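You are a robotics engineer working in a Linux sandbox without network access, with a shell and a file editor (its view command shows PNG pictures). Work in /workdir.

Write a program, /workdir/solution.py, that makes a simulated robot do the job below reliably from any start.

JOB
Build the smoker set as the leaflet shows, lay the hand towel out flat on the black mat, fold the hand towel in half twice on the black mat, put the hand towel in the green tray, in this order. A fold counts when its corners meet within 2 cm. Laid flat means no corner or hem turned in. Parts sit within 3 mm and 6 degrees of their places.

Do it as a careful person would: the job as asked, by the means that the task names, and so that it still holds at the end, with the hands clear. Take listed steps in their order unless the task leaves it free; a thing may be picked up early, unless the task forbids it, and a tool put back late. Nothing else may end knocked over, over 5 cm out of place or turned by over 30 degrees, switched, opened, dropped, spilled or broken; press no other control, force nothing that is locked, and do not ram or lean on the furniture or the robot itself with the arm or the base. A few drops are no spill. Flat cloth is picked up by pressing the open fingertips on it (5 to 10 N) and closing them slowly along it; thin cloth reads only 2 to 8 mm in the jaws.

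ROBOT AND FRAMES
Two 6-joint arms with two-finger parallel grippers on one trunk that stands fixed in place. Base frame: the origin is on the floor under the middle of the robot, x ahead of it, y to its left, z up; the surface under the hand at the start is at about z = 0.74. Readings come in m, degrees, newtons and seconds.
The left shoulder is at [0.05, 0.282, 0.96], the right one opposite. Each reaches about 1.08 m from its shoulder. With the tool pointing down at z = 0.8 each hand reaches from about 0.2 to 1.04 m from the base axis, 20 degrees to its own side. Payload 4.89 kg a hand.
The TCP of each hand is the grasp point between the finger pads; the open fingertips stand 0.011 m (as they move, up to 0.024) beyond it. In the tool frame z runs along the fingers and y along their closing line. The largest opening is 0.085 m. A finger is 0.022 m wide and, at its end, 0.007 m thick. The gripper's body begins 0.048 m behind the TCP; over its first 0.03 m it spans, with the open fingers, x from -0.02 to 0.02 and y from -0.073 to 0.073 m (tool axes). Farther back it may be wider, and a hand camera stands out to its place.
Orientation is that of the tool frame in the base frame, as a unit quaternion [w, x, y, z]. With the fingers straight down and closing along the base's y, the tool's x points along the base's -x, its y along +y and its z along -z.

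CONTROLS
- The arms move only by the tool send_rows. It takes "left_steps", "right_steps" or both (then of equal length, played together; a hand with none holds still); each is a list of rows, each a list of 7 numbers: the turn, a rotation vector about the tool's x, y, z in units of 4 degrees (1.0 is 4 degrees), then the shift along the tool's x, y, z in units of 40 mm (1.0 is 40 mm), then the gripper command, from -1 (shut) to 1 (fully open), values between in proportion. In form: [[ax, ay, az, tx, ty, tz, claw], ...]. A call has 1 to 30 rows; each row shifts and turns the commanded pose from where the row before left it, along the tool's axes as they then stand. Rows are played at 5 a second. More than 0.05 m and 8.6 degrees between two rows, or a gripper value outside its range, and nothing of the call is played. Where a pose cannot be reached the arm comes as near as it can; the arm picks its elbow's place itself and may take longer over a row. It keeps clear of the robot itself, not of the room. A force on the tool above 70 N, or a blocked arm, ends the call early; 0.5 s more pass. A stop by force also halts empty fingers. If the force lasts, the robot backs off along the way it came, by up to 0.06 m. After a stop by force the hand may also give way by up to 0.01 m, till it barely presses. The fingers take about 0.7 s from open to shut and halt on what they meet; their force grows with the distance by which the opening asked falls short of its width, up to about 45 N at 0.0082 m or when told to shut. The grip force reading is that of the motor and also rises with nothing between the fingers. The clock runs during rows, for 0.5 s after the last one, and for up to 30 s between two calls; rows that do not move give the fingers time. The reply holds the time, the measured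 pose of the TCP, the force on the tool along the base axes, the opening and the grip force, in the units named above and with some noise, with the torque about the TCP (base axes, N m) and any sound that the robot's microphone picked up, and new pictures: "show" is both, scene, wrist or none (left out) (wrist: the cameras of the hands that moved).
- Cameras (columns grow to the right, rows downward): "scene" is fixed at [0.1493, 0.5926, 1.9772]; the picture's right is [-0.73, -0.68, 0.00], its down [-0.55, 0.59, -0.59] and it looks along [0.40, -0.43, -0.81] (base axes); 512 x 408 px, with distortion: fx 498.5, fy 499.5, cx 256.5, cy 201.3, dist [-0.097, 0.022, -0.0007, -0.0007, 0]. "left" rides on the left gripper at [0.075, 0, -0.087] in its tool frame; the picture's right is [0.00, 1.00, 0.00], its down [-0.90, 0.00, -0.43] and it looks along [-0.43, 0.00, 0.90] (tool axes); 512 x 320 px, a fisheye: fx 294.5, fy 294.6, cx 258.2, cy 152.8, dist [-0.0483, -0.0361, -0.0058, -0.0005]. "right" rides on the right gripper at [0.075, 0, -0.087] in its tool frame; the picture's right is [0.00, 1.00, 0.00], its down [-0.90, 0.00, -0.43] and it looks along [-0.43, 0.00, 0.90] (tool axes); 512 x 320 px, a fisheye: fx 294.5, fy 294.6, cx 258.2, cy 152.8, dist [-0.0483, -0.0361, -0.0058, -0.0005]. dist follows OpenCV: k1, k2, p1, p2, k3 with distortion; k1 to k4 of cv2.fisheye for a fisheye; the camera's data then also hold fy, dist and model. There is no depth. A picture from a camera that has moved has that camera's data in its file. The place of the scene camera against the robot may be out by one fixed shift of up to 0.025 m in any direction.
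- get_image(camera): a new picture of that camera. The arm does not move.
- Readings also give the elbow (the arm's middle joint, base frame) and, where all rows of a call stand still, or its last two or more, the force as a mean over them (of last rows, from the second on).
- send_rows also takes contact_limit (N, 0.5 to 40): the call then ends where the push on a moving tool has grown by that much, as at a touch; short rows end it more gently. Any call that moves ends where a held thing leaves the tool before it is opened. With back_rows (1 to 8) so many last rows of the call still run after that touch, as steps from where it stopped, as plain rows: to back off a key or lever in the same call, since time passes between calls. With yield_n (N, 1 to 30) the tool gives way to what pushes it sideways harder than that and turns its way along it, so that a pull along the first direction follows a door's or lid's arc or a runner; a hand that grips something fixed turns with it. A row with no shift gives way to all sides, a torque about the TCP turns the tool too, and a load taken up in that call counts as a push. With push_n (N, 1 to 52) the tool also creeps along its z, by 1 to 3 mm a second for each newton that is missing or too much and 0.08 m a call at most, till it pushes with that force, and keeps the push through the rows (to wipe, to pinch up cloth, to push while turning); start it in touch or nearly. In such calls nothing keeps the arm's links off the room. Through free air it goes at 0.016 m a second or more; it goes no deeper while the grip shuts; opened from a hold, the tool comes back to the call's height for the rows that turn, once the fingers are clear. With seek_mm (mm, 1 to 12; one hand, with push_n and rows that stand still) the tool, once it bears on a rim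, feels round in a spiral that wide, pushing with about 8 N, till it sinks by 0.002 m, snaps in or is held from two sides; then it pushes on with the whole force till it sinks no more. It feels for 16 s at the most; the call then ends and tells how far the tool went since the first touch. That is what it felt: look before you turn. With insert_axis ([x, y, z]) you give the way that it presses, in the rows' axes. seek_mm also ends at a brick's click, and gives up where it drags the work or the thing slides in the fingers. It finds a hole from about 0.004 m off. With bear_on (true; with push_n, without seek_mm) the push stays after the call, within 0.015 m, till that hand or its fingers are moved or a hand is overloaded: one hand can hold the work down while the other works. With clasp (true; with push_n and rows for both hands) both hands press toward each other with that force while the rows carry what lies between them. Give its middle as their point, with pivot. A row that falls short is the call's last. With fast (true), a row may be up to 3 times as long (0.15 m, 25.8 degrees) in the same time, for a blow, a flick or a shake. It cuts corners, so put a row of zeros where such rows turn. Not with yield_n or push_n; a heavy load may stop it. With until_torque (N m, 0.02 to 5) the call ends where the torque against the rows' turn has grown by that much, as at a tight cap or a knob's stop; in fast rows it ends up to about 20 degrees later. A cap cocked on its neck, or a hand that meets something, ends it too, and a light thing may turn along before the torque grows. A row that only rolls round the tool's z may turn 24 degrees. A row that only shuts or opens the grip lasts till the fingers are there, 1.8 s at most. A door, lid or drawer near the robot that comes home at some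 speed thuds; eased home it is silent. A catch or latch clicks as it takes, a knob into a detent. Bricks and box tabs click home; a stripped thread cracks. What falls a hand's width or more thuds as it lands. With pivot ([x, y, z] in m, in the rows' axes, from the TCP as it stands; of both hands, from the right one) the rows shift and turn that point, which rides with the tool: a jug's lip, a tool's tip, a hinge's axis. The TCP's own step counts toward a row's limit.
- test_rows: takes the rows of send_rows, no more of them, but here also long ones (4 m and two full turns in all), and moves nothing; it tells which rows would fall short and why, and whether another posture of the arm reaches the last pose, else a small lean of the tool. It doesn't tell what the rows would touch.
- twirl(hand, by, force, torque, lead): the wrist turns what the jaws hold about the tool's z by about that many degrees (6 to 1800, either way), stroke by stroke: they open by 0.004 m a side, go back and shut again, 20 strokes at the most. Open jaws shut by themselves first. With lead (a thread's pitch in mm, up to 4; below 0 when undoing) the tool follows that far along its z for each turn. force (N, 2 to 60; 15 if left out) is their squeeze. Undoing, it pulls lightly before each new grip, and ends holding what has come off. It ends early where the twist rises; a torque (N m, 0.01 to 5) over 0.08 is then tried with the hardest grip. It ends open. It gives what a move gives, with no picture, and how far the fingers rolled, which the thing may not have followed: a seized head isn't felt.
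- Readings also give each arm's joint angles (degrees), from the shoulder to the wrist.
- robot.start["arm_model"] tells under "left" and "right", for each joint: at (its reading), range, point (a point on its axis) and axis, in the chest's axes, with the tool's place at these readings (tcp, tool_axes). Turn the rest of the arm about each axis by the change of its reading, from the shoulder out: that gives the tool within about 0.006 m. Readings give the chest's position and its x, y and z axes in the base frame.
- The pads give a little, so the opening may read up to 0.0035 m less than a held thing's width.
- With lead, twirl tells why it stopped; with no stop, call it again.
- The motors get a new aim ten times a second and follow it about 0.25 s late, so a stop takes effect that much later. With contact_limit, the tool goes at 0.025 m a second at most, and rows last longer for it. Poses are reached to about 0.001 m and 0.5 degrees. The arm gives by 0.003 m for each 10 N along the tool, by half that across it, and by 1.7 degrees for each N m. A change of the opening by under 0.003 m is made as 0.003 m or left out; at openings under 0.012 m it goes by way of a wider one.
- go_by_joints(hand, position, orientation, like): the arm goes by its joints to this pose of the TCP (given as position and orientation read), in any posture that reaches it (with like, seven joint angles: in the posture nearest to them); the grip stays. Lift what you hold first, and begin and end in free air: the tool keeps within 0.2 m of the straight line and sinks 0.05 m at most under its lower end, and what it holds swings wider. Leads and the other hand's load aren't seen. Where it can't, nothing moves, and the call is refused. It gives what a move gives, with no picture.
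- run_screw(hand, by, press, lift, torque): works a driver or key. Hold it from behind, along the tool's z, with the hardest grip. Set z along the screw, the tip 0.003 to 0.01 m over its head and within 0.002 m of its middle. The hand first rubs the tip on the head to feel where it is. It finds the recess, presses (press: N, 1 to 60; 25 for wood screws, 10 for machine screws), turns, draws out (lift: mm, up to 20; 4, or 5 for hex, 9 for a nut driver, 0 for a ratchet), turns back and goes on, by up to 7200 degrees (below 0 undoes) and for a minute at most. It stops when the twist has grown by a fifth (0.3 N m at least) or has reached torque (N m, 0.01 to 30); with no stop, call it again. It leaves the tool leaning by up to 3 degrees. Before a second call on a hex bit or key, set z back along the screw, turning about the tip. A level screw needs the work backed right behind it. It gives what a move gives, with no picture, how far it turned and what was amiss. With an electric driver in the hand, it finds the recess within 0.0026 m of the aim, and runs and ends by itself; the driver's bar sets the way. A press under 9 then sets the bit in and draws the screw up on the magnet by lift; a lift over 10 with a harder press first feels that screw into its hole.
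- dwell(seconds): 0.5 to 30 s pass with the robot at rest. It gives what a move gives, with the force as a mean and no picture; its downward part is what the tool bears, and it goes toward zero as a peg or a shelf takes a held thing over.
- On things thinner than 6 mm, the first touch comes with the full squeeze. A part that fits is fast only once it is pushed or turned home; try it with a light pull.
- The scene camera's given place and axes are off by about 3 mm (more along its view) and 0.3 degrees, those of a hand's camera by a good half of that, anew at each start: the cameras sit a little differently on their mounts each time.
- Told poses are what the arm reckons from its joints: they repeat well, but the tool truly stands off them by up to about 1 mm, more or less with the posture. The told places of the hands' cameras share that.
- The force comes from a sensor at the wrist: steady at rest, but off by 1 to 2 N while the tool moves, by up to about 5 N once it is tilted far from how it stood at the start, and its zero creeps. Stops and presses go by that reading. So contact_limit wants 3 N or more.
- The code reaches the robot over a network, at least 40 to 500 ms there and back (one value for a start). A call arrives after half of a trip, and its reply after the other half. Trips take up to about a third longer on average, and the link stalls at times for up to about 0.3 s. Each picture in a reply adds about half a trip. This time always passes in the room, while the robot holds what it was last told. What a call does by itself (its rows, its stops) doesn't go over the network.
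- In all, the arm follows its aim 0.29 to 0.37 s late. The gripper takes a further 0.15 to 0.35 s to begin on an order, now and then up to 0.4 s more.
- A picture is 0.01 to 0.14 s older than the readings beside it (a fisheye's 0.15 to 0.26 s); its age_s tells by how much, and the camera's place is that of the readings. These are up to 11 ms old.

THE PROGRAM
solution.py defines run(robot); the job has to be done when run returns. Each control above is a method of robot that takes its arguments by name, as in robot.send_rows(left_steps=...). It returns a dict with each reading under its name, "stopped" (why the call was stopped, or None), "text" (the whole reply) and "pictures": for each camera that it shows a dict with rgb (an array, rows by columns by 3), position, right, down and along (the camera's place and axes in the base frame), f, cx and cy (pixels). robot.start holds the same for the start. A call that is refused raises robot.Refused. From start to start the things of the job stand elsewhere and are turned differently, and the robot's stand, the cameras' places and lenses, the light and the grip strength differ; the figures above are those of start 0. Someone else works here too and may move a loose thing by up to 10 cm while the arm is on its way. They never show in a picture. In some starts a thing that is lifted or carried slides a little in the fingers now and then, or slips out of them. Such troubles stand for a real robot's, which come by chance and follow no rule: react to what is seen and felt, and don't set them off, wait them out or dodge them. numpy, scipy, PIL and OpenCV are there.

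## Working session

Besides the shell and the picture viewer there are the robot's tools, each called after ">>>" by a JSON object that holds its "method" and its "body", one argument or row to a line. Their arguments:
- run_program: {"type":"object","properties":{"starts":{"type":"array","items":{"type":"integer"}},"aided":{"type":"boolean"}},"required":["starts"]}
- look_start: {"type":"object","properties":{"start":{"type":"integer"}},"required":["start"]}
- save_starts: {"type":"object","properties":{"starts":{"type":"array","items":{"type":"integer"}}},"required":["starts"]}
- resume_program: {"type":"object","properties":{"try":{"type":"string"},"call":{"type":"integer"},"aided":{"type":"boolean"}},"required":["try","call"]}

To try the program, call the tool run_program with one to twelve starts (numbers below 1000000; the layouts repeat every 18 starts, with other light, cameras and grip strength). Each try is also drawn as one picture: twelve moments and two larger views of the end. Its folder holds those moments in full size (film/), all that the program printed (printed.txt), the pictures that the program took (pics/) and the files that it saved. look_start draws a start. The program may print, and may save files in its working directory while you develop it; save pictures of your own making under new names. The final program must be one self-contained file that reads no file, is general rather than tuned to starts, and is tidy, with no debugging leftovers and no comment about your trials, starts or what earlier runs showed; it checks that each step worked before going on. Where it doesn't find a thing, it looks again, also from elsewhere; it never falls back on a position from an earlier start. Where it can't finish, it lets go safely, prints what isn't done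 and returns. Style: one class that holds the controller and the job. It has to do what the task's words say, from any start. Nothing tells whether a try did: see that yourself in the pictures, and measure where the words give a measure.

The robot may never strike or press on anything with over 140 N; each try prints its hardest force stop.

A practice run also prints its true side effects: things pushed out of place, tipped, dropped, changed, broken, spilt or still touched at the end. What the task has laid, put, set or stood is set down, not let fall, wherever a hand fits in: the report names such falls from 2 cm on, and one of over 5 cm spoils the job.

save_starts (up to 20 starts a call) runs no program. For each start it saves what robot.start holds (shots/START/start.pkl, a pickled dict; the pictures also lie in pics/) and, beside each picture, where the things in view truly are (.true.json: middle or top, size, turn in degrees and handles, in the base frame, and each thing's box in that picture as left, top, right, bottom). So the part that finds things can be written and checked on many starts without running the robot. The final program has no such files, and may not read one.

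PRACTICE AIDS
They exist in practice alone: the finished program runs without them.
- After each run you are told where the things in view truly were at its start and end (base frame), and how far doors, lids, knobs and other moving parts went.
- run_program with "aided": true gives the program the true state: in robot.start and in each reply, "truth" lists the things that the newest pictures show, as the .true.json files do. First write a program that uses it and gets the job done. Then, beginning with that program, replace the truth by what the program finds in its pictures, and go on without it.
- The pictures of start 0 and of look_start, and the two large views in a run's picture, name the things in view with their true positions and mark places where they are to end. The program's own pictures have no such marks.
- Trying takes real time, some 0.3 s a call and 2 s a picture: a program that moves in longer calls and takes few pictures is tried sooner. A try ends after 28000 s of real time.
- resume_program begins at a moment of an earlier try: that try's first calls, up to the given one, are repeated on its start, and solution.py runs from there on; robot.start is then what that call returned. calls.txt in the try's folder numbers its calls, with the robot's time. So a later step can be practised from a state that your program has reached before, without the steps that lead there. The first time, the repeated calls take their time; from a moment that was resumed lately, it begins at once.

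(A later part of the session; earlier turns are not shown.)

```bash
cd /workdir && cat src/40_towel.py src/90_tail.py
```

```text
    # ------------------------------------------------------------------ finding the towel

    def find_towel(self, pictures, height=0.006):
        """The towel as seen from above: its outline, area, centre and whether all of it was in view."""
        pitch = 0.0015
        grid = plan_grid(self.on_mat(0.05, 0.13), (0.33, 0.45), pitch, self.mat_yaw)
        pale, shown = self.pale_things(pictures, grid, self.table + height)
        pale &= self.on_table(grid) & (self.behind_stands(grid) < -0.004)
        mask = cv2.morphologyEx(pale.astype(np.uint8), cv2.MORPH_OPEN, disc(1))
        mask = cv2.morphologyEx(mask, cv2.MORPH_CLOSE, disc(3))
        contours = cv2.findContours(mask, cv2.RETR_EXTERNAL, cv2.CHAIN_APPROX_NONE)[0]
        contour = max(contours, key=cv2.contourArea, default=None)
        if contour is None or cv2.contourArea(contour) * pitch ** 2 < 0.004:
            return None
        columns, rows = contour[:, 0].T
        outline = ndimage.gaussian_filter1d(grid[rows, columns], 1.0, axis=0, mode="wrap")
        length = np.r_[0, np.cumsum(np.linalg.norm(np.diff(outline, axis=0), axis=1))]
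        outline = np.stack([np.interp(np.arange(0, length[-1], 0.002), length, c) for c in outline.T], -1)
        if cv2.contourArea(outline.astype(np.float32), oriented=True) < 0:
            outline = outline[::-1]
        body = cv2.drawContours(np.zeros_like(mask), [contour], 0, 1, -1) > 0
        hidden = cv2.dilate((~shown).astype(np.uint8), disc(3))[rows, columns]
        return {"outline": outline, "area": body.sum() * pitch ** 2, "centre": grid[body].mean(0),
                "body": grid[::4, ::4][body[::4, ::4]], "whole": hidden.mean() < 0.01}

    def look_at_towel(self, centre, height=0.006):
        """Looks at the towel from two sides, and again from elsewhere while it is not all in view."""
        search = [self.on_mat(*spot) for spot in ((0, 0), (-0.05, 0.3), (0.15, 0.33), (-0.05, -0.15))]
        towel = None
        for _ in range(6):
            beside = at(heading(self.mat_yaw + 90) * 0.07, 0)
            target = at(centre, self.table)
            views = {hand: self.view_pose(hand, target + SIDE[hand] * beside, 0.44, self.mat_yaw - 90 * SIDE[hand])
                     for hand in HANDS}
            if all(frame[2, 2] < -0.9 for _, frame, _ in views.values()):
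                pictures = self.look(views)
            else:
                hand = min(HANDS, key=lambda name: views[name][1][2, 2])
                self.rest(OTHER[hand])
                poses = [self.view_pose(hand, target + side * beside, 0.46, self.mat_yaw - 30 * side) for side in (1, -1)]
                pictures = [self.look({hand: pose})[0] for pose in poses]
            towel = self.find_towel(pictures, height)
            if towel is not None and towel["whole"]:
                break
            if towel is None and not search:
                break
            centre = search.pop(0) if towel is None else towel["centre"]
        if towel is None:
            raise RuntimeError("the towel was not found")
        return towel

    @staticmethod
    def towel_tips(outline):
        """The points of an outline: each with its place, its inward direction and how like a true corner it is."""
        ahead, behind = unit(np.roll(outline, -7, 0) - outline), unit(outline - np.roll(outline, 7, 0))
        bend = np.degrees(np.arctan2(behind[:, 0] * ahead[:, 1] - behind[:, 1] * ahead[:, 0], (behind * ahead).sum(1)))
        tips = []
        for index in np.flatnonzero((bend > 28) & (bend == ndimage.maximum_filter1d(bend, 17, mode="wrap"))):
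            sides, middles, ragged = [], [], 0.0
            for sign in (-1, 1):
                run = outline[(index + sign * np.arange(3, 19)) % len(outline)]
                _, spread, directions = np.linalg.svd(run - run.mean(0))
                sides.append(directions[0] * np.sign(directions[0] @ (run[-1] - run[0])))
                middles.append(run.mean(0))
                ragged += spread[1] / np.sqrt(len(run))
            angle = np.degrees(np.arccos(np.clip(sides[0] @ sides[1], -1, 1)))
            lengths = np.linalg.lstsq(np.array([sides[0], -sides[1]]).T, middles[1] - middles[0], rcond=None)[0]
            blunt = np.linalg.norm(middles[0] + sides[0] * lengths[0] - outline[index])
            square = np.exp(-0.5 * ((angle - 90) / (12 if angle > 90 else 25)) ** 2)
            crisp = np.exp(-0.5 * (max(blunt - 0.003, 0) / 0.003) ** 2 - 0.5 * (max(ragged - 0.0008, 0) / 0.0015) ** 2)
            tips.append({"at": outline[index], "inward": unit(sides[0] + sides[1]), "corner": square * crisp})
        return tips

    def towel_rectangle(self, towel):
        """The rectangle that fits the towel best: centre, yaw (nearest the mat's), size, and the worst misfit."""
        outline = towel["outline"]
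        centre, _, yaw = cv2.minAreaRect((outline * 1000).astype(np.float32))
        yaw = self.mat_yaw + wrap(yaw - self.mat_yaw, 90)
        size = np.ptp(outline @ axes(yaw).T, axis=0)

        def misfit(values):
            return (np.abs((outline - values[:2]) @ axes(values[2]).T) - values[3:] / 2).max(1)

        fit = least_squares(misfit, [*np.array(centre) / 1000, yaw, *size], loss="soft_l1", f_scale=0.002,
                            x_scale=[1, 1, 400, 1, 1]).x
        corners = fit[:2] + (np.array([(1, 1), (1, -1), (-1, -1), (-1, 1)]) * fit[3:] / 2) @ axes(fit[2])
        missing = np.linalg.norm(outline[:, None] - corners, axis=-1).min(0)
        return {"centre": fit[:2], "yaw": fit[2], "size": fit[3:], "misfit": np.abs(misfit(fit)).max(),
                "corner_gap": missing.max()}

    @staticmethod
    def lies_flat(shape, slack=0.004):
        """Whether a fitted towel has its full size, straight hems and all four corners out."""
        return max(np.abs(shape["size"] - TOWEL).max(), shape["misfit"] + 0.001, shape["corner_gap"]) < 0.006 + slack

    def on_the_mat(self, towel, margin=0.0):
        return within(towel["outline"], self.mat, self.mat_yaw, MAT, margin).all()

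    # ------------------------------------------------------------------ handling cloth

    def pinch_pose(self, hand, hem, inward, bite, camera_side):
        """A pose with a fingertip on the table on either side of a hem, and the way it shifts as it shuts; or None."""
        depth, spare, creep = bite
        point, gap = hem + inward * (depth - spare) / 2, depth + spare
        yaw = bearing(inward) - 90
        if -heading(yaw) @ camera_side < 0:
            yaw += 180
        options = itertools.product((0, 15, -15, 30, -30, 45, -45), range(-36, 37, 4), (0, 180))
        for swing, lean, flip in sorted(options, key=lambda o: abs(o[0]) + abs(o[1]) + o[2] / 3):
            frame = downward(yaw + swing + flip, lean, yaw + swing)
            position = at(point, self.table + MAT_THICKNESS + 0.011 * abs(frame[2, 0])) - tip_length(gap) * frame[:, 2]
            fingertips = point + np.outer([-1, 1], frame[:2, 1]) * (gap / 2 + 0.004)
            if (self.reaches(hand, position + 0.03 * UP, frame) and self.on_table(fingertips, 0.004).all()
                    and self.hand_clearance(position, frame, gap) > 0.004):
                return position, frame, gap, frame[:, 1] * np.sign(frame[:2, 1] @ inward) * creep * gap / 2
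        return None

    def pinch(self, poses, thickness=0.008):
        """Presses the open fingertips on the cloth and shuts them. Returns the hands that hold it."""
        self.rest(*(hand for hand in HANDS if hand not in poses))
        above = {hand: self.within_reach(hand, p + 0.08 * UP, f) + (g,) for hand, (p, f, g, _) in poses.items()}
        near, down = ({hand: (p + rise * UP, f) for hand, (p, f, _, _) in poses.items()} for rise in (thickness + 0.02, thickness))
        if not self.approach(above, 0.2) or not self.move(near, {**down, "step": 0.01}):
            return []
        count = int(max(8, *(gap / 0.006 for _, _, gap, _ in poses.values())))
        shutting = [{hand: (self.pose(hand)[0] + part * shift + (tip_length(gap) - tip_length(gap - part * gap)) * frame[:, 2],
                            None, gap - part * gap) for hand, (_, frame, gap, shift) in poses.items()}
                    for part in np.arange(1, count + 1) / count]
        self.move({**{hand: () for hand in poses}, "rows": 3}, *shutting, {"rows": 2}, push_n=7)
        self.move({**{hand: (self.pose(hand)[0] + 0.015 * UP,) for hand in poses}, "step": 0.008})
        return [hand for hand in poses if self.holds_cloth(hand)]

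    def holds_cloth(self, hand):
        return self.gap[hand] == 0 and self.opening(hand) > 0.0012

    def cloth_pose(self, hand, point, height, frame):
        """The pose with the shut fingertips at a height over a point of the mat."""
        return self.within_reach(hand, at(point, self.table + MAT_THICKNESS + height), frame, tip_length(0.005))

    def cloth_poses(self, spots, lean, toward):
        """Poses for hands at {hand: (point, height, yaw)}, leaning as far as asked while the arms stay well apart."""
        for part in np.linspace(1, 0, 15):
            poses = {hand: self.cloth_pose(hand, point, height, downward(yaw, part * lean, toward))
                     for hand, (point, height, yaw) in spots.items()}
            if self.arms_apart(poses) > 0.05:
                break
        return poses

    def fingertips(self, hand):
        position, frame = self.pose(hand)
        return position + tip_length(0.005) * frame[:, 2]

    def let_go(self, hands, away=np.zeros(2), gap=0.035):
        """Opens the fingers a little, the lower one staying in place, and draws them off upward and in a direction."""
        opened, off, clear = {}, {}, {}
        for hand in hands:
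            position, frame = self.pose(hand)
            position = position + frame[:, 1] * np.clip(3 * frame[2, 1], -1, 1) * gap / 2
            tips = position + tip_length(gap) * frame[:, 2]
            opened[hand] = (position, None, gap)
            off[hand] = self.within_reach(hand, position + at(0.025 * away, 0.028), frame)
            clear[hand] = self.within_reach(hand, tips + at(0.035 * away, 0.08), downward(self.yaw_of(frame)), tip_length(gap))
        opening = ({**opened, "rows": 4}, {"rows": 3})
        if not self.move(*opening, {**off, "step": 0.008}, clear, step=0.02):
            self.move({hand: (None, None, gap) for hand in hands}, {"rows": 6}, clear, step=0.012)

    def set_cloth_down(self, hands):
        """Lowers whatever cloth the hands hold and lets it go."""
        holding = [hand for hand in hands if self.holds_cloth(hand)]
        if holding:
            self.move({hand: self.cloth_pose(hand, self.fingertips(hand), 0.03, self.pose(hand)[1]) for hand in holding},
                      step=0.025)
        self.let_go(hands)

    # ------------------------------------------------------------------ laying the towel out

    def take_a_corner(self, towel, pull, hand, misses, least_inset=0.0):
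        """Pinches the towel's most corner-like tip in about a direction. Returns the way into the cloth, or None."""
        def worth(tip):
            missed = sum(np.linalg.norm(tip["at"] - point) < 0.03 for point in misses)
            return tip["corner"] - 1.2 * (tip["inward"] @ pull) - 0.6 * missed + self.random.normal(0, 0.15)

        bite = (min(0.036 + 0.01 * len(misses), 0.06), 0.009, 0.0)
        tips = sorted(self.towel_tips(towel["outline"]), key=worth, reverse=True)
        for inset, tip in itertools.product(least_inset + np.array([0, 0.015, 0.035]), tips):
            pose = self.pinch_pose(hand, tip["at"] + inset * tip["inward"], tip["inward"], bite, heading(180 - 30 * SIDE[hand]))
            if pose is not None:
                if self.pinch({hand: pose}, 0.016):
                    return tip["inward"]
                misses.append(tip["at"])
                self.let_go([hand])
                return None
        raise RuntimeError("no point of the towel can be taken hold of")

    def drag_towel(self, towel, misses):
        """Pulls the towel by a tip across the middle of the mat. Returns where it should then lie."""
        pull = unit(self.on_mat(0.03, 0) - towel["centre"] + self.random.normal(0, 0.01, 2))
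        end = self.on_mat(*np.clip(self.in_mat_frame(self.mat + 0.16 * pull) + [0.02, 0], -0.14, [0.11, 0.15]))
        hand = min(HANDS, key=lambda name: max(np.linalg.norm(p - self.shoulder(name)[:2]) for p in (towel["centre"], end)))
        inward = self.take_a_corner(towel, pull, hand, misses)
        if inward is None:
            return towel["centre"]
        held = self.pose(hand)[1]
        yaw = self.yaw_of(held) + np.clip(wrap(bearing(-pull) - bearing(inward)), -45, 45)
        frame = downward(np.clip(yaw, -130, 130))
        self.move({hand: self.cloth_pose(hand, self.fingertips(hand), 0.05, held)},
                  {hand: self.cloth_pose(hand, end - 0.03 * pull, 0.05, frame)},
                  {hand: self.cloth_pose(hand, end, 0.01, frame)}, step=0.03)
        self.let_go([hand], pull / 2)
        return end - 0.17 * pull

    def trail_towel(self):
        """Lets the towel hang by the left hand alone and lays it out along the mat's diagonal."""
        way = heading(self.mat_yaw + 45)
        held = self.pose("left")[1]
        yaw = self.mat_yaw + (-45 if abs(wrap(self.yaw_of(held) - self.mat_yaw + 45)) < 150 else 135)
        path = ((0.22, 0.39, 0), (0.2, 0.34, 5), (0.14, 0.3, 10), (0.0, 0.16, 20), (-0.13, 0.03, 25), (-0.16, 0.012, 25))
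        first, *legs = (self.cloth_poses({"left": (self.mat + along * way, height, yaw)}, lean, bearing(way))
                        for along, height, lean in path)
        lift = {"left": self.cloth_pose("left", self.fingertips("left"), 0.39, held)}
        if self.move(lift, first, {"rows": 3}, *legs, step=0.028):
            self.let_go(["left"], -way, 0.02)
        else:
            self.set_cloth_down(["left"])

    def lifting(self, tips):
        """Legs that lift the towel from {hand: fingertips} and bring the edge between them across the mat."""
        middle, line = (tips["left"] + tips["right"])[:2] / 2, (tips["left"] - tips["right"])[:2]
        width, swing = np.linalg.norm(line) - 0.01, wrap(bearing(line) - self.mat_yaw - 90)
        legs = []
        for part, height in ((0.0, 0.1), (0.33, 0.24), (0.67, 0.3)):
            centre = middle + (self.mat - middle) * min(1, 0.25 + 1.5 * part)
            yaw = self.mat_yaw + swing * (1 - part)
            legs.append({hand: self.cloth_pose(hand, centre + SIDE[hand] * width / 2 * heading(yaw + 90), height,
                                               downward(yaw - 90 * SIDE[hand])) for hand in HANDS})
        return legs + [self.held_edge(0.03, 0.32, width)]

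    def pair_poses(self, left, right, normal):
        """Pinch poses for two tips of the towel from which both hands can lift it; or None."""
        poses = {}
        for hand, tip, other in (("left", left, right), ("right", right, left)):
            across = normal if normal @ tip["inward"] > 0.5 else tip["inward"]
            outward = unit(tip["at"] - other["at"])
            hem = tip["at"] + 0.018 * (tip["inward"] - across * (across @ tip["inward"]))
            poses[hand] = self.pinch_pose(hand, hem, across, self.v["lay_bite"], outward)
            if poses[hand] is None or poses[hand][1][:2, 0] @ outward < 0:
                return None
        shut = {hand: (position + shift, frame) for hand, (position, frame, _, shift) in poses.items()}
        tips = {hand: position + tip_length(0) * frame[:, 2] for hand, (position, frame) in shut.items()}
        room = min(self.arms_apart(poses), self.room_along(self.waypoints([shut, *self.lifting(tips)], 0.04, shut)))
        return poses if room > 0.038 else None

    def choose_pair(self, towel, noise, misses):
        """Pinch poses for the two points of the towel most likely to be the ends of one hem; or None."""
        choices = []
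        for first, second in itertools.combinations(self.towel_tips(towel["outline"]), 2):
            line = first["at"] - second["at"]
            length = np.linalg.norm(line)
            normal = unit(line[::-1] * [-1, 1])
            sides = (towel["body"] - first["at"]) @ normal
            beyond = min((sides > 0.01).mean(), (sides < -0.01).mean())
            missed = sum(np.linalg.norm(tip["at"] - point) < 0.03 for point in misses for tip in (first, second))
            worth = (first["corner"] + second["corner"] + 0.8 * np.exp(-0.5 * ((length - TOWEL + 0.01) / 0.035) ** 2)
                     - 3 * beyond - 10 * max(length - 0.29, 0) - 0.4 * missed + self.random.normal(0, noise))
            worth += 0.2 * abs(unit(line) @ heading(self.mat_yaw + 90))
            if line @ heading(self.mat_yaw + 90) < 0:
                first, second = second, first
            if 0.16 < length < 0.31:
                choices.append((worth, first, second, normal * np.sign(sides.mean())))
        ranked = sorted(choices, key=lambda choice: -choice[0])
        return next(filter(None, (self.pair_poses(*choice[1:]) for choice in ranked)), None)

    def held_edge(self, ahead, height, width, lean=0.0):
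        """Poses of both hands holding an edge of the towel across the mat."""
        middle = max(0, width - 0.27) / 3
        return self.cloth_poses({hand: (self.on_mat(ahead, middle + SIDE[hand] * width / 2), height, self.mat_yaw - 90 * SIDE[hand])
                                 for hand in HANDS}, lean, self.mat_yaw)

    def hang_and_lay(self, poses, misses):
        """Lifts the towel by two points, pulls the edge between them taut and lays it out from the far side."""
        holding = self.pinch(poses)
        tips = {hand: self.fingertips(hand)[:2] for hand in HANDS}
        misses += [tips[hand] for hand in HANDS if hand not in holding]
        if len(holding) < 2 or not self.move(*self.lifting(tips), step=0.035) or not all(map(self.holds_cloth, HANDS)):
            return self.set_cloth_down(HANDS)
        self.move(self.held_edge(0.03, 0.32, 0.32), step=0.005, contact_limit=3)
        width = np.linalg.norm((self.fingertips("left") - self.fingertips("right"))[:2]) - 0.006
        self.note("WIDTH", width * 1000)
        if self.holds_cloth("left") and (width > 0.3 or not self.holds_cloth("right")):
            self.move({"right": (None, None, OPEN)}, {"rows": 5})
            self.rest("right")
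            return self.trail_towel()
        free, end = TOWEL - self.v["lay_bite"][0], self.v["lay_bite"][0] - 0.144
        path = ((0.165, free - 0.012, 10), (0.125, free - 0.025, 12), (0.07, free - 0.07, 18), (-0.01, 0.1, 26),
                (end + 0.025, 0.028, 35), (end, 0.011, 35))
        legs = [{**self.held_edge(ahead, height, width, lean), "step": 0.018} for ahead, height, lean in path]
        if self.move(self.held_edge(0.17, free + 0.03, width, 10), {"rows": 3}, *legs, step=0.025):
            self.let_go(HANDS, -heading(self.mat_yaw), 0.025)
        else:
            self.set_cloth_down(HANDS)

    def spread_towel(self, centre):
        """Works on the towel until it lies flat and square on the mat. Returns the rectangle that fits it."""
        best, stuck, near_misses, trails, misses, last = 0.0, 0, 0, 0, [], None
        for _ in range(36):
            towel = self.look_at_towel(centre)
            shape = self.towel_rectangle(towel)
            if self.lies_flat(shape) and self.on_the_mat(towel, -0.002) and abs(shape["yaw"] - self.mat_yaw) < 15:
                if self.lies_flat(shape, 0.0015 * near_misses):
                    return shape
                near_misses += 1
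            if last is not None and np.linalg.norm(towel["centre"] - last) > 0.03:
                misses.clear()
            stuck = 0 if towel["area"] > best + 0.003 else stuck + 1
            best, last, centre = max(best, towel["area"]), towel["centre"], self.mat
            spread, off = towel["area"] / TOWEL ** 2, np.linalg.norm(towel["centre"] - self.mat)
            poses = None
            self.vary("lay")
            if off < 0.17 and (spread > 0.8 or spread > 0.36 and stuck % 3 < 2):
                poses = self.choose_pair(towel, (0.1 if spread < 0.85 else 0.03) * min(stuck, 4), misses)
            if poses is not None:
                self.hang_and_lay(poses, misses)
            elif off > 0.17 and self.beside(towel["centre"], "tray") > 0.03:
                centre = self.drag_towel(towel, misses)
            else:
                side, inset = heading(self.mat_yaw + 135 + 90 * trails), 0.022 * (spread < 0.5 and not misses)
                trails += 1
                if self.take_a_corner(towel, side / 2, "left", misses, inset) is None:
                    centre = towel["centre"]
                else:
                    self.trail_towel()
        raise RuntimeError("the towel would not lie flat on the mat")

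    # ------------------------------------------------------------------ folding

    def fold_over(self, shape, direction, hands, thickness, landing):
        """Takes the edge that lies against a direction and lays it on the opposite one, shifted by landing."""
        length, width = np.abs(axes(bearing(direction)) @ axes(shape["yaw"]).T) @ shape["size"]
        outward = {hand: heading(shape["yaw"] + 90 * SIDE[hand]) for hand in hands}
        lanes = {hand: shape["centre"] + outward[hand] * (width / 2 - 0.02) * (len(hands) - 1) for hand in hands}
        poses = {hand: self.pinch_pose(hand, lanes[hand] - direction * length / 2, direction, FOLD_BITE,
                                       outward[hand] if len(hands) == 2 else heading(180)) for hand in hands}
        if None in poses.values():
            return
        span = length / 2 - FOLD_BITE[0]
        legs = []
        for angle in range(20, 181, 20):
            along, height = -span * np.cos(np.radians(angle)), 0.65 * span * np.sin(np.radians(angle))
            spots = {}
            for hand in hands:
                yaw = self.yaw_of(poses[hand][1])
                spots[hand] = (lanes[hand] + along * direction + landing * angle / 180, height + thickness + 0.007,
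                               yaw + wrap(bearing(direction) - 90 - yaw, 180) * angle / 180)
            legs.append(self.cloth_poses(spots, 35 * max(0, angle - 60) / 120, bearing(-direction)))
        if (len(self.pinch(poses, thickness + 0.004)) == len(hands) and self.move(*legs, step=0.02)
                and all(map(self.holds_cloth, hands))):
            self.let_go(hands, direction, 0.03)
        else:
            self.set_cloth_down(hands)

    def fold_once(self, shape, way, hands, thickness, landing):
        """Folds the towel in half toward a way in its own frame. Returns its rectangle if it is seen folded so."""
        half = shape["size"] * np.where(way, 0.5, 1)
        for _ in range(3):
            own = axes(shape["yaw"])
            self.fold_over(shape, way @ own, hands, thickness, landing @ own)
            towel = self.look_at_towel(shape["centre"] + 0.06 * way @ own, thickness + 0.006)
            before, shape = shape, self.towel_rectangle(towel)
            if not self.on_the_mat(towel, 0.008) or shape["misfit"] > 0.02:
                return None
            if np.abs(shape["size"] - half).max() < 0.014:
                return shape
            if np.abs(shape["size"] - before["size"]).max() > 0.005 or shape["misfit"] > before["misfit"] + 0.003:
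                return None
        return None

    # ------------------------------------------------------------------ putting the towel in the tray

    @staticmethod
    def open_corner(shape):
        """Where the four corners of the twice folded towel lie, and the way from there to its middle."""
        return shape["centre"] + (shape["size"] / 2 * [-1, 1]) @ axes(shape["yaw"]), heading(shape["yaw"] - 45)

    def look_at_corners(self, shape):
        corner, inward = self.open_corner(shape)
        target = at(corner + 0.008 * inward, self.table + 0.012)
        views = ((-50, 45, 0), (-25, 42, 20), (0, 5, 0), (0, 45, 0), (25, 42, 20), (50, 45, 0))
        return [self.close_look(target, bearing(inward) + swing, 0.17 + tilt / 600, slant, "left", tilt) for swing, slant, tilt in views]

    def locate_tray(self):
        """Makes sure of the tray's place, searching for it if need be."""
        spots = [self.on_mat(*spot) for spot in ((0.15, 0.33), (-0.02, 0.36), (0.15, 0.5), (0.1, 0.15))]
        for spot in [self.places["tray"]] * ("tray" in self.places) + spots:
            pictures = [self.look({"left": self.view_pose("left", at(spot, self.table), 0.4, self.mat_yaw + swing)})[0]
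                        for swing in (-45, 0)]
            tray = self.find_tray(pictures)
            if tray is not None:
                self.places["tray"] = tray
                return
        raise RuntimeError("the green tray was not found")

    def lift_by_corners(self, shape):
        """Grips the four corners of the folded towel, with the fingers on the mat to either side, and lifts it."""
        corner, inward = self.open_corner(shape)
        frame = downward(bearing(inward))
        position = at(corner + self.v["reach"] * inward, self.table + MAT_THICKNESS + tip_length(OPEN))
        if min(self.hand_clearance(position, frame, OPEN) - 0.004, self.reaches("left", position, frame) - 0.5) < 0:
            return False
        lifts = [{"left": self.cloth_pose("left", corner + along * inward, height, frame)}
                 for along, height in ((0.04, 0.06), (0.08, 0.13), (0.13, 0.21))]
        return self.pinch({"left": (position, frame, OPEN, np.zeros(3))}, 0.003) and self.move(*lifts, step=0.015)

    def trailing(self, place, floor):
        """Legs that trail the towel, hanging by its corners, down along the diagonal of a square place."""
        way, end = heading(self.mat_yaw + wrap(place[3] - self.mat_yaw, 90) - 45), self.v["reach"] - 0.093
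        path = ((0.06, 0.21), (0.06, 0.15), (0.025, 0.115), (-0.02, 0.07), (end + 0.015, 0.03), (end, 0.006))
        return [{"left": self.cloth_pose("left", place[:2] + way * along, height + floor, downward(bearing(way)))}
                for along, height in path]

    def put_in_tray(self, shape):
        """Carries the folded towel to the tray and lays it in. False if it could not be lifted."""
        if not self.lift_by_corners(shape):
            self.set_cloth_down(["left"])
            return False
        self.move(self.trailing(self.places["tray"], TRAY_FLOOR)[0], {"rows": 2}, step=0.02)
        tray = self.find_tray([self.snap("left")])
        self.note("HOVER", [] if tray is None else (tray - self.places["tray"]) * [1000, 1000, 0, 1])
        if tray is not None and np.linalg.norm(tray[:2] - self.places["tray"][:2]) > 0.015:
            self.places["tray"] = tray
        *legs, last = self.trailing(self.places["tray"], TRAY_FLOOR)
        if self.move(*legs, step=0.01):
            self.move(last, step=0.005, contact_limit=6)
        self.let_go(["left"], np.zeros(2), 0.06)
        return True

def run(robot):
    Job(robot).run()
```

```bash
cd /workdir && cat src/30_parts.py
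```

```text
    # ------------------------------------------------------------------ finding the board and the parts

    def ground(self, name, place):
        """The height of a loose thing's middle: on the board, on the table, on the mat, or half on each."""
        if name in PARTS and "board" in self.places and self.beside(place, "board") < 0:
            return self.top_of("board")[2]
        inside = -(np.abs(self.in_mat_frame(place)) - MAT / 2).max()
        reach = BOARD[0] / 2 if name == "board" else 0.7 * PARTS[name]["radius"]
        if inside < -reach:
            return self.table
        return self.table + MAT_THICKNESS * min(1.0, reach / max(reach - inside, 1e-6))

    def top_of(self, name):
        return self.places[name][:3] + height_of(name) * UP

    def board_overlap(self):
        """The way along the board that leads off the mat, and how far the board must go that way to be clear of it."""
        board = self.places["board"]
        away = heading(self.mat_yaw - 90 + wrap(board[3] - self.mat_yaw + 90, 180))
        outline = board[:2] + rectangle_edges(BOARD, 0, part=1)[:, 0, :2] @ axes(board[3])
        return away, next(shift for shift in np.arange(0, 0.8, 0.002)
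                          if not within(outline + shift * away, self.mat, self.mat_yaw, MAT).any())

    def seat_of(self, name):
        """Where a part's foot belongs, as (x, y, z, yaw); the tin goes to the robot's right, the dish to its left."""
        board = self.places["board"]
        along = {"tin": 1, "dish": -1}.get(name, 0) * RECESS_SPACING
        yaw = wrap(board[3] + 90, 180) - 90
        under = board if PARTS[name]["on"] == "board" else self.seat_of(PARTS[name]["on"])
        level, (away, overlap) = under[2] + PARTS[name]["seat"], self.board_overlap()
        slope = MAT_THICKNESS / (BOARD[0] - overlap) if 0 < overlap < BOARD[0] / 2 else 0.0
        return np.array([*(board[:2] + along * heading(yaw) + (level - board[2]) * slope * away), level, yaw])

    def follow_board(self):
        """Takes the parts that are in their seats to be there, wherever the board now is."""
        for name in self.seated:
            self.places[name] = self.seat_of(name)

    def least_score(self, name):
        """The edge score that shows a thing to be there; the board's recesses show less once they are filled."""
        return 0.19 if name == "board" and self.seated else 0.3

    def find_things(self, pictures, names):
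        """Searches the table for the board or loose parts, the most distinct first, and notes those it finds."""
        grid = plan_grid(self.on_mat(0.06, -0.33), (0.3, 0.47), 0.0015)
        fields = functools.lru_cache(None)(lambda z: self.edge_field(pictures, grid, self.table + z))
        for name in [*names, *(self.seated if "board" in names else ())]:
            self.places.pop(name, None)
        for base, name in itertools.product((0, BOARD_TOP), SEARCH_ORDER):
            if name not in names or name in self.places or (base and "board" not in self.places):
                continue
            edges, period = edges_of(name), {"board": 180, "stone": 90}.get(name, 0)
            yaws = np.arange(0, period, 3.0 if name == "board" else 10.0) if period else [0.0]
            poses = [pose + [0, 0, base, 0]
                     for pose in self.likely_poses(lambda z: fields(round(z + base, 4)), grid, edges, yaws, 16)]
            fits = [self.fit_outline(pictures, edges, pose, (0.001, 0.001, 0, 1.5 * bool(period)), 3, 2) for pose in poses
                    if self.on_table(pose) and abs(self.ground(name, pose) - pose[2]) < 0.005
                    and self.clearance(pose[None, :3], ["board"] if base else []) > 0.008]
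            pose, score = max(fits, key=lambda fit: fit[1], default=(None, 0))
            if score > self.least_score(name) + 0.03:
                self.places[name] = np.array([*pose[:2], self.ground(name, pose), pose[3]])
                if name == "board":
                    self.follow_board()

    def search(self, names):
        """Looks over the parts' side of the table again for things that aren't where they were."""
        for near, far in ((-0.09, 0.11), (-0.02, 0.18)):
            spots = ((near, -0.27), (near, -0.5), (far, -0.5), (far, -0.27), (far - 0.1, -0.06))
            pictures = [self.look({"right": self.view_pose("right", at(self.on_mat(*spot), self.table), 0.36)})[0]
                        for spot in spots]
            self.find_things(pictures, names)
            if all(name in self.places for name in names):
                return

    def visible_edges(self, name, pictures):
        """The edge samples of a thing that no part hides from any of the cameras."""
        edges, place = edges_of(name), self.places[name]
        points = place[:3] + edges[:, 0] @ turn(UP, place[3]).T
        hidden = np.zeros(len(edges), bool)
        for picture, other in itertools.product(pictures, PARTS.keys() & self.places.keys() - {name}):
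            if (name, other) != ("stone", "glass"):
                rays = points + (picture["position"] - points) * np.linspace(0.01, 0.8, 40)[:, None, None]
                level = (rays[..., 2] > self.places[other][2]) & (rays[..., 2] < self.top_of(other)[2])
                hidden |= (level & (self.beside(rays, other) < 0) & (points[:, 2] < self.top_of(other)[2] - 0.003)).any(0)
        return edges[~hidden] if hidden.mean() < 0.8 else edges

    def measure(self, name, pictures, span=5):
        """Fits a thing closely round the place it is thought to have. True, and the place noted, if it is there."""
        steps = np.array((0.0012, 0.0012, 0, {"board": 0.6, "stone": 3}.get(name, 0)))
        fits = []
        for picture in pictures:
            edges = self.visible_edges(name, [picture])
            place = self.fit_outline([picture], edges, self.places[name], steps, 1, span)[0]
            fits.append(self.fit_outline([picture], edges, place, steps / 2, 3, 2))
        places = np.array([place for place, score in fits if score > self.least_score(name)])
        if not len(places) or np.ptp(places[:, :2], axis=0).max() > 0.006:
            return False
        self.places[name] = places.mean(0)
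        return True

    def look_round(self, name, yaw):
        """Pictures of a part from opposite sides, so that errors in the camera's place cancel."""
        first = self.close_look(self.top_of(name), wrap(yaw, 180) - 180 * np.sign(wrap(yaw, 180) + 1e-6))
        return [first, self.close_look(self.top_of(name), wrap(self.yaw_of(first["tool"][1]) + 180))]

    def calibrate(self):
        """Looks at the board with the wrist turned three ways and corrects the right camera's place on its hand."""
        frames, fits = [], []
        for yaw in (-60, 20, 100):
            picture = self.close_look(self.top_of("board"), yaw, 0.2)
            if not self.measure("board", [picture], 6):
                return False
            frames.append(picture["tool"][1])
            fits.append(self.fit_outline([picture], self.visible_edges("board", [picture]), self.places["board"],
                                         (5e-4, 5e-4, 1e-3, 0.2), 4, 2)[0])
        height = self.places["board"][2]
        system = np.concatenate([np.c_[np.eye(3)[:, :2], -frame] for frame in frames] + [0.05 * np.eye(5)[2:]])
        values = np.concatenate([fit[:3] - height * UP for fit in fits] + [np.zeros(3)])
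        solution = np.linalg.lstsq(system, values, rcond=None)[0]
        if np.abs(system @ solution - values).max() > 0.002:
            return False
        self.mount["right"] += solution[2:]
        self.places["board"] = np.array([*solution[:2], height, np.median([fit[3] for fit in fits])])
        self.follow_board()
        return True

    def locate_board(self):
        """Makes sure of the board's place, searching for it if need be."""
        for _ in range(4):
            if "board" in self.places and self.calibrate():
                return
            self.search(["board", *(name for name in PARTS if name not in self.seated)])
        raise RuntimeError("the slate board was not found")

    def read_tin(self):
        """Looks at the tin's side from all round and notes its turn; its plain red side is its back."""
        place = self.places["tin"]
        radial = heading(np.arange(360.0)).T
        side = at(np.broadcast_to(place[:2] + 0.0207 * radial, (5, 360, 2)), place[2] + np.linspace(0.018, 0.026, 5)[:, None])
        redness, weight = np.zeros((2, 360))
        for yaw in (-120, 0, 120):
            picture = self.close_look(place[:3] + 0.022 * UP, yaw, 0.2, 42)
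            pixels, sight = project(picture, side), picture["position"] - side
            rays = side + sight * np.linspace(0.1, 0.8, 15)[:, None, None, None]
            free = np.all([(self.beside(rays, name) > 0) | (rays[..., 2] > self.top_of(name)[2]) for name in self.seated], (0, 1))
            facing = np.clip((unit(sight)[..., :2] * radial).sum(-1) - 0.1, 0, 1) ** 2
            facing *= free & (sample(picture["clear"], pixels) > 0.99)
            colour = np.log(sample(picture["colour"], pixels) + 4)
            redness += (facing * np.clip((colour[..., 0] - colour[..., 1] - 0.62) / 0.3, -1, 1)).sum(0)
            weight += facing.sum(0)
        plain = ndimage.uniform_filter1d(redness / (weight + 0.02), TIN_PLAIN_SIDE, mode="wrap")
        place[3] = wrap(ndimage.gaussian_filter1d(plain, 3, mode="wrap").argmax() - 90.0)

    # ------------------------------------------------------------------ building the smoker set

    @staticmethod
    def grip_position(name, place, frame):
        """Where the TCP is when the fingers hold a part that stands at a place."""
        part = PARTS[name]
        tips = place[:3] + (part["tips"] + 0.011 * abs(frame[2, 0])) * UP
        return tips - tip_length(part["width"]) * frame[:, 2]

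    def grips_round(self, name, place, lean, gap, skip):
        """For every ten degrees round a part at a place, the tool's axes and the room that they leave."""
        frames = [downward(yaw, lean, yaw) for yaw in place[3] + np.arange(0, 360, 10)]
        rooms = np.full(len(frames), -1.0)
        for index, frame in enumerate(frames):
            position = self.grip_position(name, place, frame)
            if self.reaches("right", position, frame) and self.reaches("right", position + 0.02 * UP, frame):
                room = min(self.hand_clearance(position + rise * UP, frame, gap, skip) for rise in (0, 0.025, 0.05))
                rooms[index] = min(room, 0.02) - abs(self.posture("right", position, frame)[1]) / 100000
        return frames, rooms

    def plan_grip(self, name):
        """The tool's axes for taking a part and for setting it down: with room, turning it right, leaning least."""
        width, seat = PARTS[name]["width"], self.seat_of(name)
        tower = [] if name in ("tin", "dish") else self.seated
        under = [name, "board", *tower] if self.beside(self.places[name], "board") < 0 else [name]
        tens = np.arange(0, 360, 10)
        unturned = np.abs(wrap(tens[:, None] - tens, PARTS[name].get("period", 10)))
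        plans = []
        for lean in (0, 6, -6, 12, -12, 18, 24, 30):
            takes, take_rooms = self.grips_round(name, self.places[name], lean, min(width + 0.018, OPEN), under)
            leaves, leave_rooms = self.grips_round(name, seat, lean, width + 0.012, [name, "board", *tower])
            if name == "stone":
                take_rooms[tens % 90 > 0] = -1
            room = np.minimum.outer(take_rooms, leave_rooms)
            worth = np.where(room > 0.003, 0.5, 0) + room + 0.1 * np.add.outer(take_rooms, leave_rooms) - unturned / 1000
            pair = np.unravel_index(worth.argmax(), worth.shape)
            plans.append((worth[pair], room[pair], takes[pair[0]], leaves[pair[1]]))
            if room[pair] > 0.003 and unturned[pair] == 0:
                break
        _, room, *frames = max(plans, key=lambda plan: plan[0])
        if room < -0.004:
            raise RuntimeError(f"there is no room to handle the {name}")
        return frames

    def take(self, name, frame):
        """Grips a part. Returns its foot and axes in the tool frame, or None."""
        part, place = PARTS[name], self.places[name]
        position, gap = self.grip_position(name, place, frame), min(part["width"] + 0.018, OPEN)
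        above = position + (part["height"] - part["tips"] + 0.008) * UP
        if not self.travel({"right": (*self.within_reach("right", above, frame), gap)}, above[2] - self.table + 0.01, rests=2):
            return None
        there = self.measure(name, [self.snap("right")], 3) and np.linalg.norm(self.places[name][:2] - place[:2]) < 0.003
        self.places[name] = place
        if not there:
            return None
        if self.move({"right": (position, frame)}, step=0.005, contact_limit=5):
            self.move({"right": (position, frame, 0.0), "rows": 4}, {"rows": 4})
        if not self.holds(name):
            self.move({"right": (None, None, gap), "rows": 3}, {"rows": 4}, {"right": (above + 0.02 * UP,)}, step=0.015)
            return None
        position, frame = self.pose("right")
        del self.places[name]
        return frame.T @ (place[:3] - position) * [1, 0, 1], frame.T @ turn(UP, self.yaw_of(frame))

    def holds(self, name):
        return self.gap["right"] == 0 and abs(self.opening("right") - PARTS[name]["width"]) < 0.0045

    @staticmethod
    def holding(grip, point, yaw):
        """The right hand's pose with the foot of what it holds at a point."""
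        foot, upright = grip
        frame = turn(UP, yaw) @ upright.T
        return point[:3] - frame @ foot, frame

    def carry(self, name, grip, place, yaw):
        """Takes a held part to above a place, as low over all things as it may be if it slides in the fingers."""
        part, (foot, upright) = PARTS[name], grip
        headroom = max(0.012, part["height"] - part["tips"] + 0.004)
        rings = [circle_edges(part["radius"] * size, 0.008 - headroom, count=12)[:, 0] for size in (0.4, 1)]
        self.load = foot + np.concatenate(rings) @ upright.T
        start, held = self.pose("right")
        goal, frame = self.holding(grip, at(place, self.table + headroom), yaw)
        start = (at(start, goal[2]), held, 0.0)
        way = [start] + self.waypoints([{"right": (goal, frame)}], 0.015, {"right": start})["right"]
        rises = [next((rise for rise in np.arange(0, 0.25, 0.004)
                       if self.hand_clearance(position + rise * UP, frame, part["width"]) > 0.0079), 0.25)
                 for position, frame, _ in way]
        self.load = self.load[:0]
        levels = ndimage.maximum_filter1d(rises, 5)
        levels[0] = max(levels[0], self.pose("right")[0][2] + 0.012 - goal[2])
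        legs = [{"right": self.within_reach("right", position + level * UP, frame)} for (position, frame, _), level in zip(way, levels)]
        return (self.move({**legs[0], "step": 0.008}, {"rows": 1}, *legs[1:], {"rows": 2}, step=0.02)
                and self.holds(name))

    def slide_of(self, name, grip):
        """How far the camera shows a held part to have slid down between the fingers."""
        picture = self.snap("right")
        (position, frame), (foot, upright) = picture["tool"], grip
        slides = np.arange(-0.002, PARTS[name]["height"] - PARTS[name]["tips"], 0.0005)
        feet = position + (foot - slides[:, None] * upright[:, 2]) @ frame.T
        places = feet[:, None] + np.linspace(-0.002, 0.002, 9)[:, None] * frame[:, 0]
        scores = self.edge_score([picture], edges_of(name), places, frame @ upright).max(1)
        self.note("SLIDE", name, slides[scores.argmax()] * 1000, scores.max(), scores[slides < 0.002].max())
        return slides[scores.argmax()] if scores.max() > max(0.3, scores[slides < 0.002].max() + 0.12) else 0.0

    def lower(self, name, grip, place, yaw, rim):
        """Lowers a held part past a rim of some height until it stands at a place. True if it got down there."""
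        asides, shorts = [np.zeros(2)] + [0.0013 * heading(angle) for angle in range(0, 360, 90)], []
        for aside in asides:
            high, low = ({"right": self.holding(grip, place[:3] + at(aside, rise), yaw)} for rise in (rim + 0.004, -0.005))
            if self.move(high, {"rows": 1}, step=0.005, contact_limit=4):
                self.move(low, step=0.002, contact_limit=4)
            if not self.holds(name):
                return False
            position, frame = self.pose("right")
            short = (position + frame @ grip[0])[2] - place[2]
            self.note("DEPTH", name, aside, short * 1000, rim * 1000, self.state["right_wrist_force"], self.state["right_wrist_torque"])
            if short < 0.003 or short - self.slide_of(name, grip) < 0.003:
                return True
            self.move({"right": (position + 0.004 * UP,)})
            shorts.append(short)
            if len(shorts) == 5:
                deepest = 90 * np.argmin(shorts[1:])
                asides += [0.0026 * heading(deepest + swing) for swing in (0, 50, -50)]
        return False

    def lower_stone(self, grip, place, yaw):
        """Lowers the stone as deep into the glass as the fingers fit. True if it got there."""
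        position, frame = self.holding(grip, place[:3] + STONE_DROP * UP, yaw)
        self.move({"right": (position + 0.05 * UP, frame)}, {"rows": 1}, {"right": (position, frame)}, step=0.004, contact_limit=4)
        return self.pose("right")[0][2] < position[2] + 0.004

    def release(self, name, deep=False):
        """Opens the fingers a little and draws them up off a part; deep in the glass they narrow again first."""
        part = PARTS[name]
        gap, (position, frame) = part["width"] + (0.0045 if deep else 0.013), self.pose("right")
        for rise in np.arange(0, 0.01, 0.002):
            self.move({"right": (position + rise * UP,)}, {"right": (None, None, gap)}, {"rows": 5})
            if self.opening("right") < gap - 0.002:
                self.move({"rows": 4, "right": ()})
            if deep:
                self.move({"right": (None, None, 0.019)}, {"rows": 5})
            if not deep or self.opening("right") < 0.022:
                break
        rise = 0.045 if deep else part["height"] - part["tips"] + 0.012
        self.move({"right": self.within_reach("right", position + rise * UP, frame)}, step=0.008)

    def set_in(self, name, grip, origin, yaw):
        """Sets a held part in its seat or, failing that, back where it came from. True if it went to its seat."""
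        origin_yaw, seat = self.yaw_of(self.pose("right")[1]), self.seat_of(name)
        rim = self.top_of("basket" if name == "lid" else PARTS[name]["on"])[2] - seat[2]
        arrived = self.carry(name, grip, seat, yaw)
        board = self.places["board"]
        if arrived and self.measure("board", [self.snap("right")], 3):
            moved = self.places["board"] - board
            if np.linalg.norm(moved[:2]) < 0.0025 and abs(moved[3]) < 1.5:
                self.places["board"] = board
                if self.lower_stone(grip, seat, yaw) if name == "stone" else self.lower(name, grip, seat, yaw, rim):
                    self.places[name] = seat
                    self.release(name, name == "stone")
                    return True
        if self.holds(name) and self.carry(name, grip, origin, origin_yaw):
            self.lower(name, grip, origin, origin_yaw, 0.0)
        if self.holds(name):
            self.places[name] = origin
        self.release(name)
        return False

    def sits_right(self, name, tolerance):
        """Looks at a part in its seat from two sides. True if it is there and in the middle of its seat."""
        pictures = self.look_round("glass" if name == "stone" else name, self.places["board"][3])
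        if name in ("coaster", "tin", "dish"):
            self.measure("board", pictures, 2)
        if not self.measure(name, pictures, 6):
            del self.places[name]
            return False
        error = self.places[name] - self.seat_of(name)
        self.note("SITS", name, error[:3] * 1000, wrap(error[3], PARTS[name].get("period", 1)))
        return name == "stone" or np.linalg.norm(error[:2]) < tolerance

    def note(self, *_):
        pass

    def place_part(self, name):
        """Finds a part, takes it and sets it in its place, until it is seen to sit there."""
        loose = [other for other in PARTS if other not in self.seated]
        fresh = True
        for attempt in range(7):
            if name not in self.places:
                self.search(loose)
                fresh = True
            if name not in self.places:
                break
            if fresh:
                if not self.measure(name, self.look_round(name, self.yaw_of(self.plan_grip(name)[0]))):
                    del self.places[name]
                    continue
                if name == "tin" and self.places[name][2] != self.seat_of(name)[2]:
                    self.read_tin()
            origin = self.places[name]
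            take, leave = self.plan_grip(name)
            grip = self.take(name, take)
            fresh = grip is None or not self.set_in(name, grip, origin, self.yaw_of(leave))
            if fresh and grip is not None:
                self.locate_board()
                if name not in self.places:
                    self.places[name] = self.seat_of(name)
                    fresh = False
            if not fresh and self.sits_right(name, 0.0022 + 0.0002 * attempt):
                self.seated.append(name)
                return
        raise RuntimeError(f"the {name} could not be set in its place")

    def clear_mat(self):
        """Pushes the finished set off the mat, if it lies on it, with the fingertips against the board's end."""
        for _ in range(3):
            board, (away, distance) = self.places["board"], self.board_overlap()
            if distance < 0.005:
                return
            frame, gap = downward(bearing(away)), 0.05
            start = at(board[:2] - away * (BOARD[0] / 2 + 0.021), self.table + 0.006 + tip_length(gap))
            self.travel({"right": (start + 0.04 * UP, frame, gap)}, 0.2)
            if self.move({"right": (start,)}, step=0.005, contact_limit=5):
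                self.move({"right": (start + at(away, 0) * (distance + 0.014),)}, step=0.004, contact_limit=20)
            end = self.pose("right")[0]
            self.move({"right": (end - at(away, 0) * 0.012,)}, {"right": (end + at(-0.012 * away, 0.04),)}, step=0.012)
            board[:2] += away * max(0, (end - start)[:2] @ away - 0.01)
            board[2] = self.ground("board", board)
            self.follow_board()
            self.locate_board()
        raise RuntimeError("the board could not be moved off the mat")

    def build_smoker(self):
        self.rest("left")
        self.locate_board()
        for name in PARTS:
            self.place_part(name)
        self.clear_mat()
```

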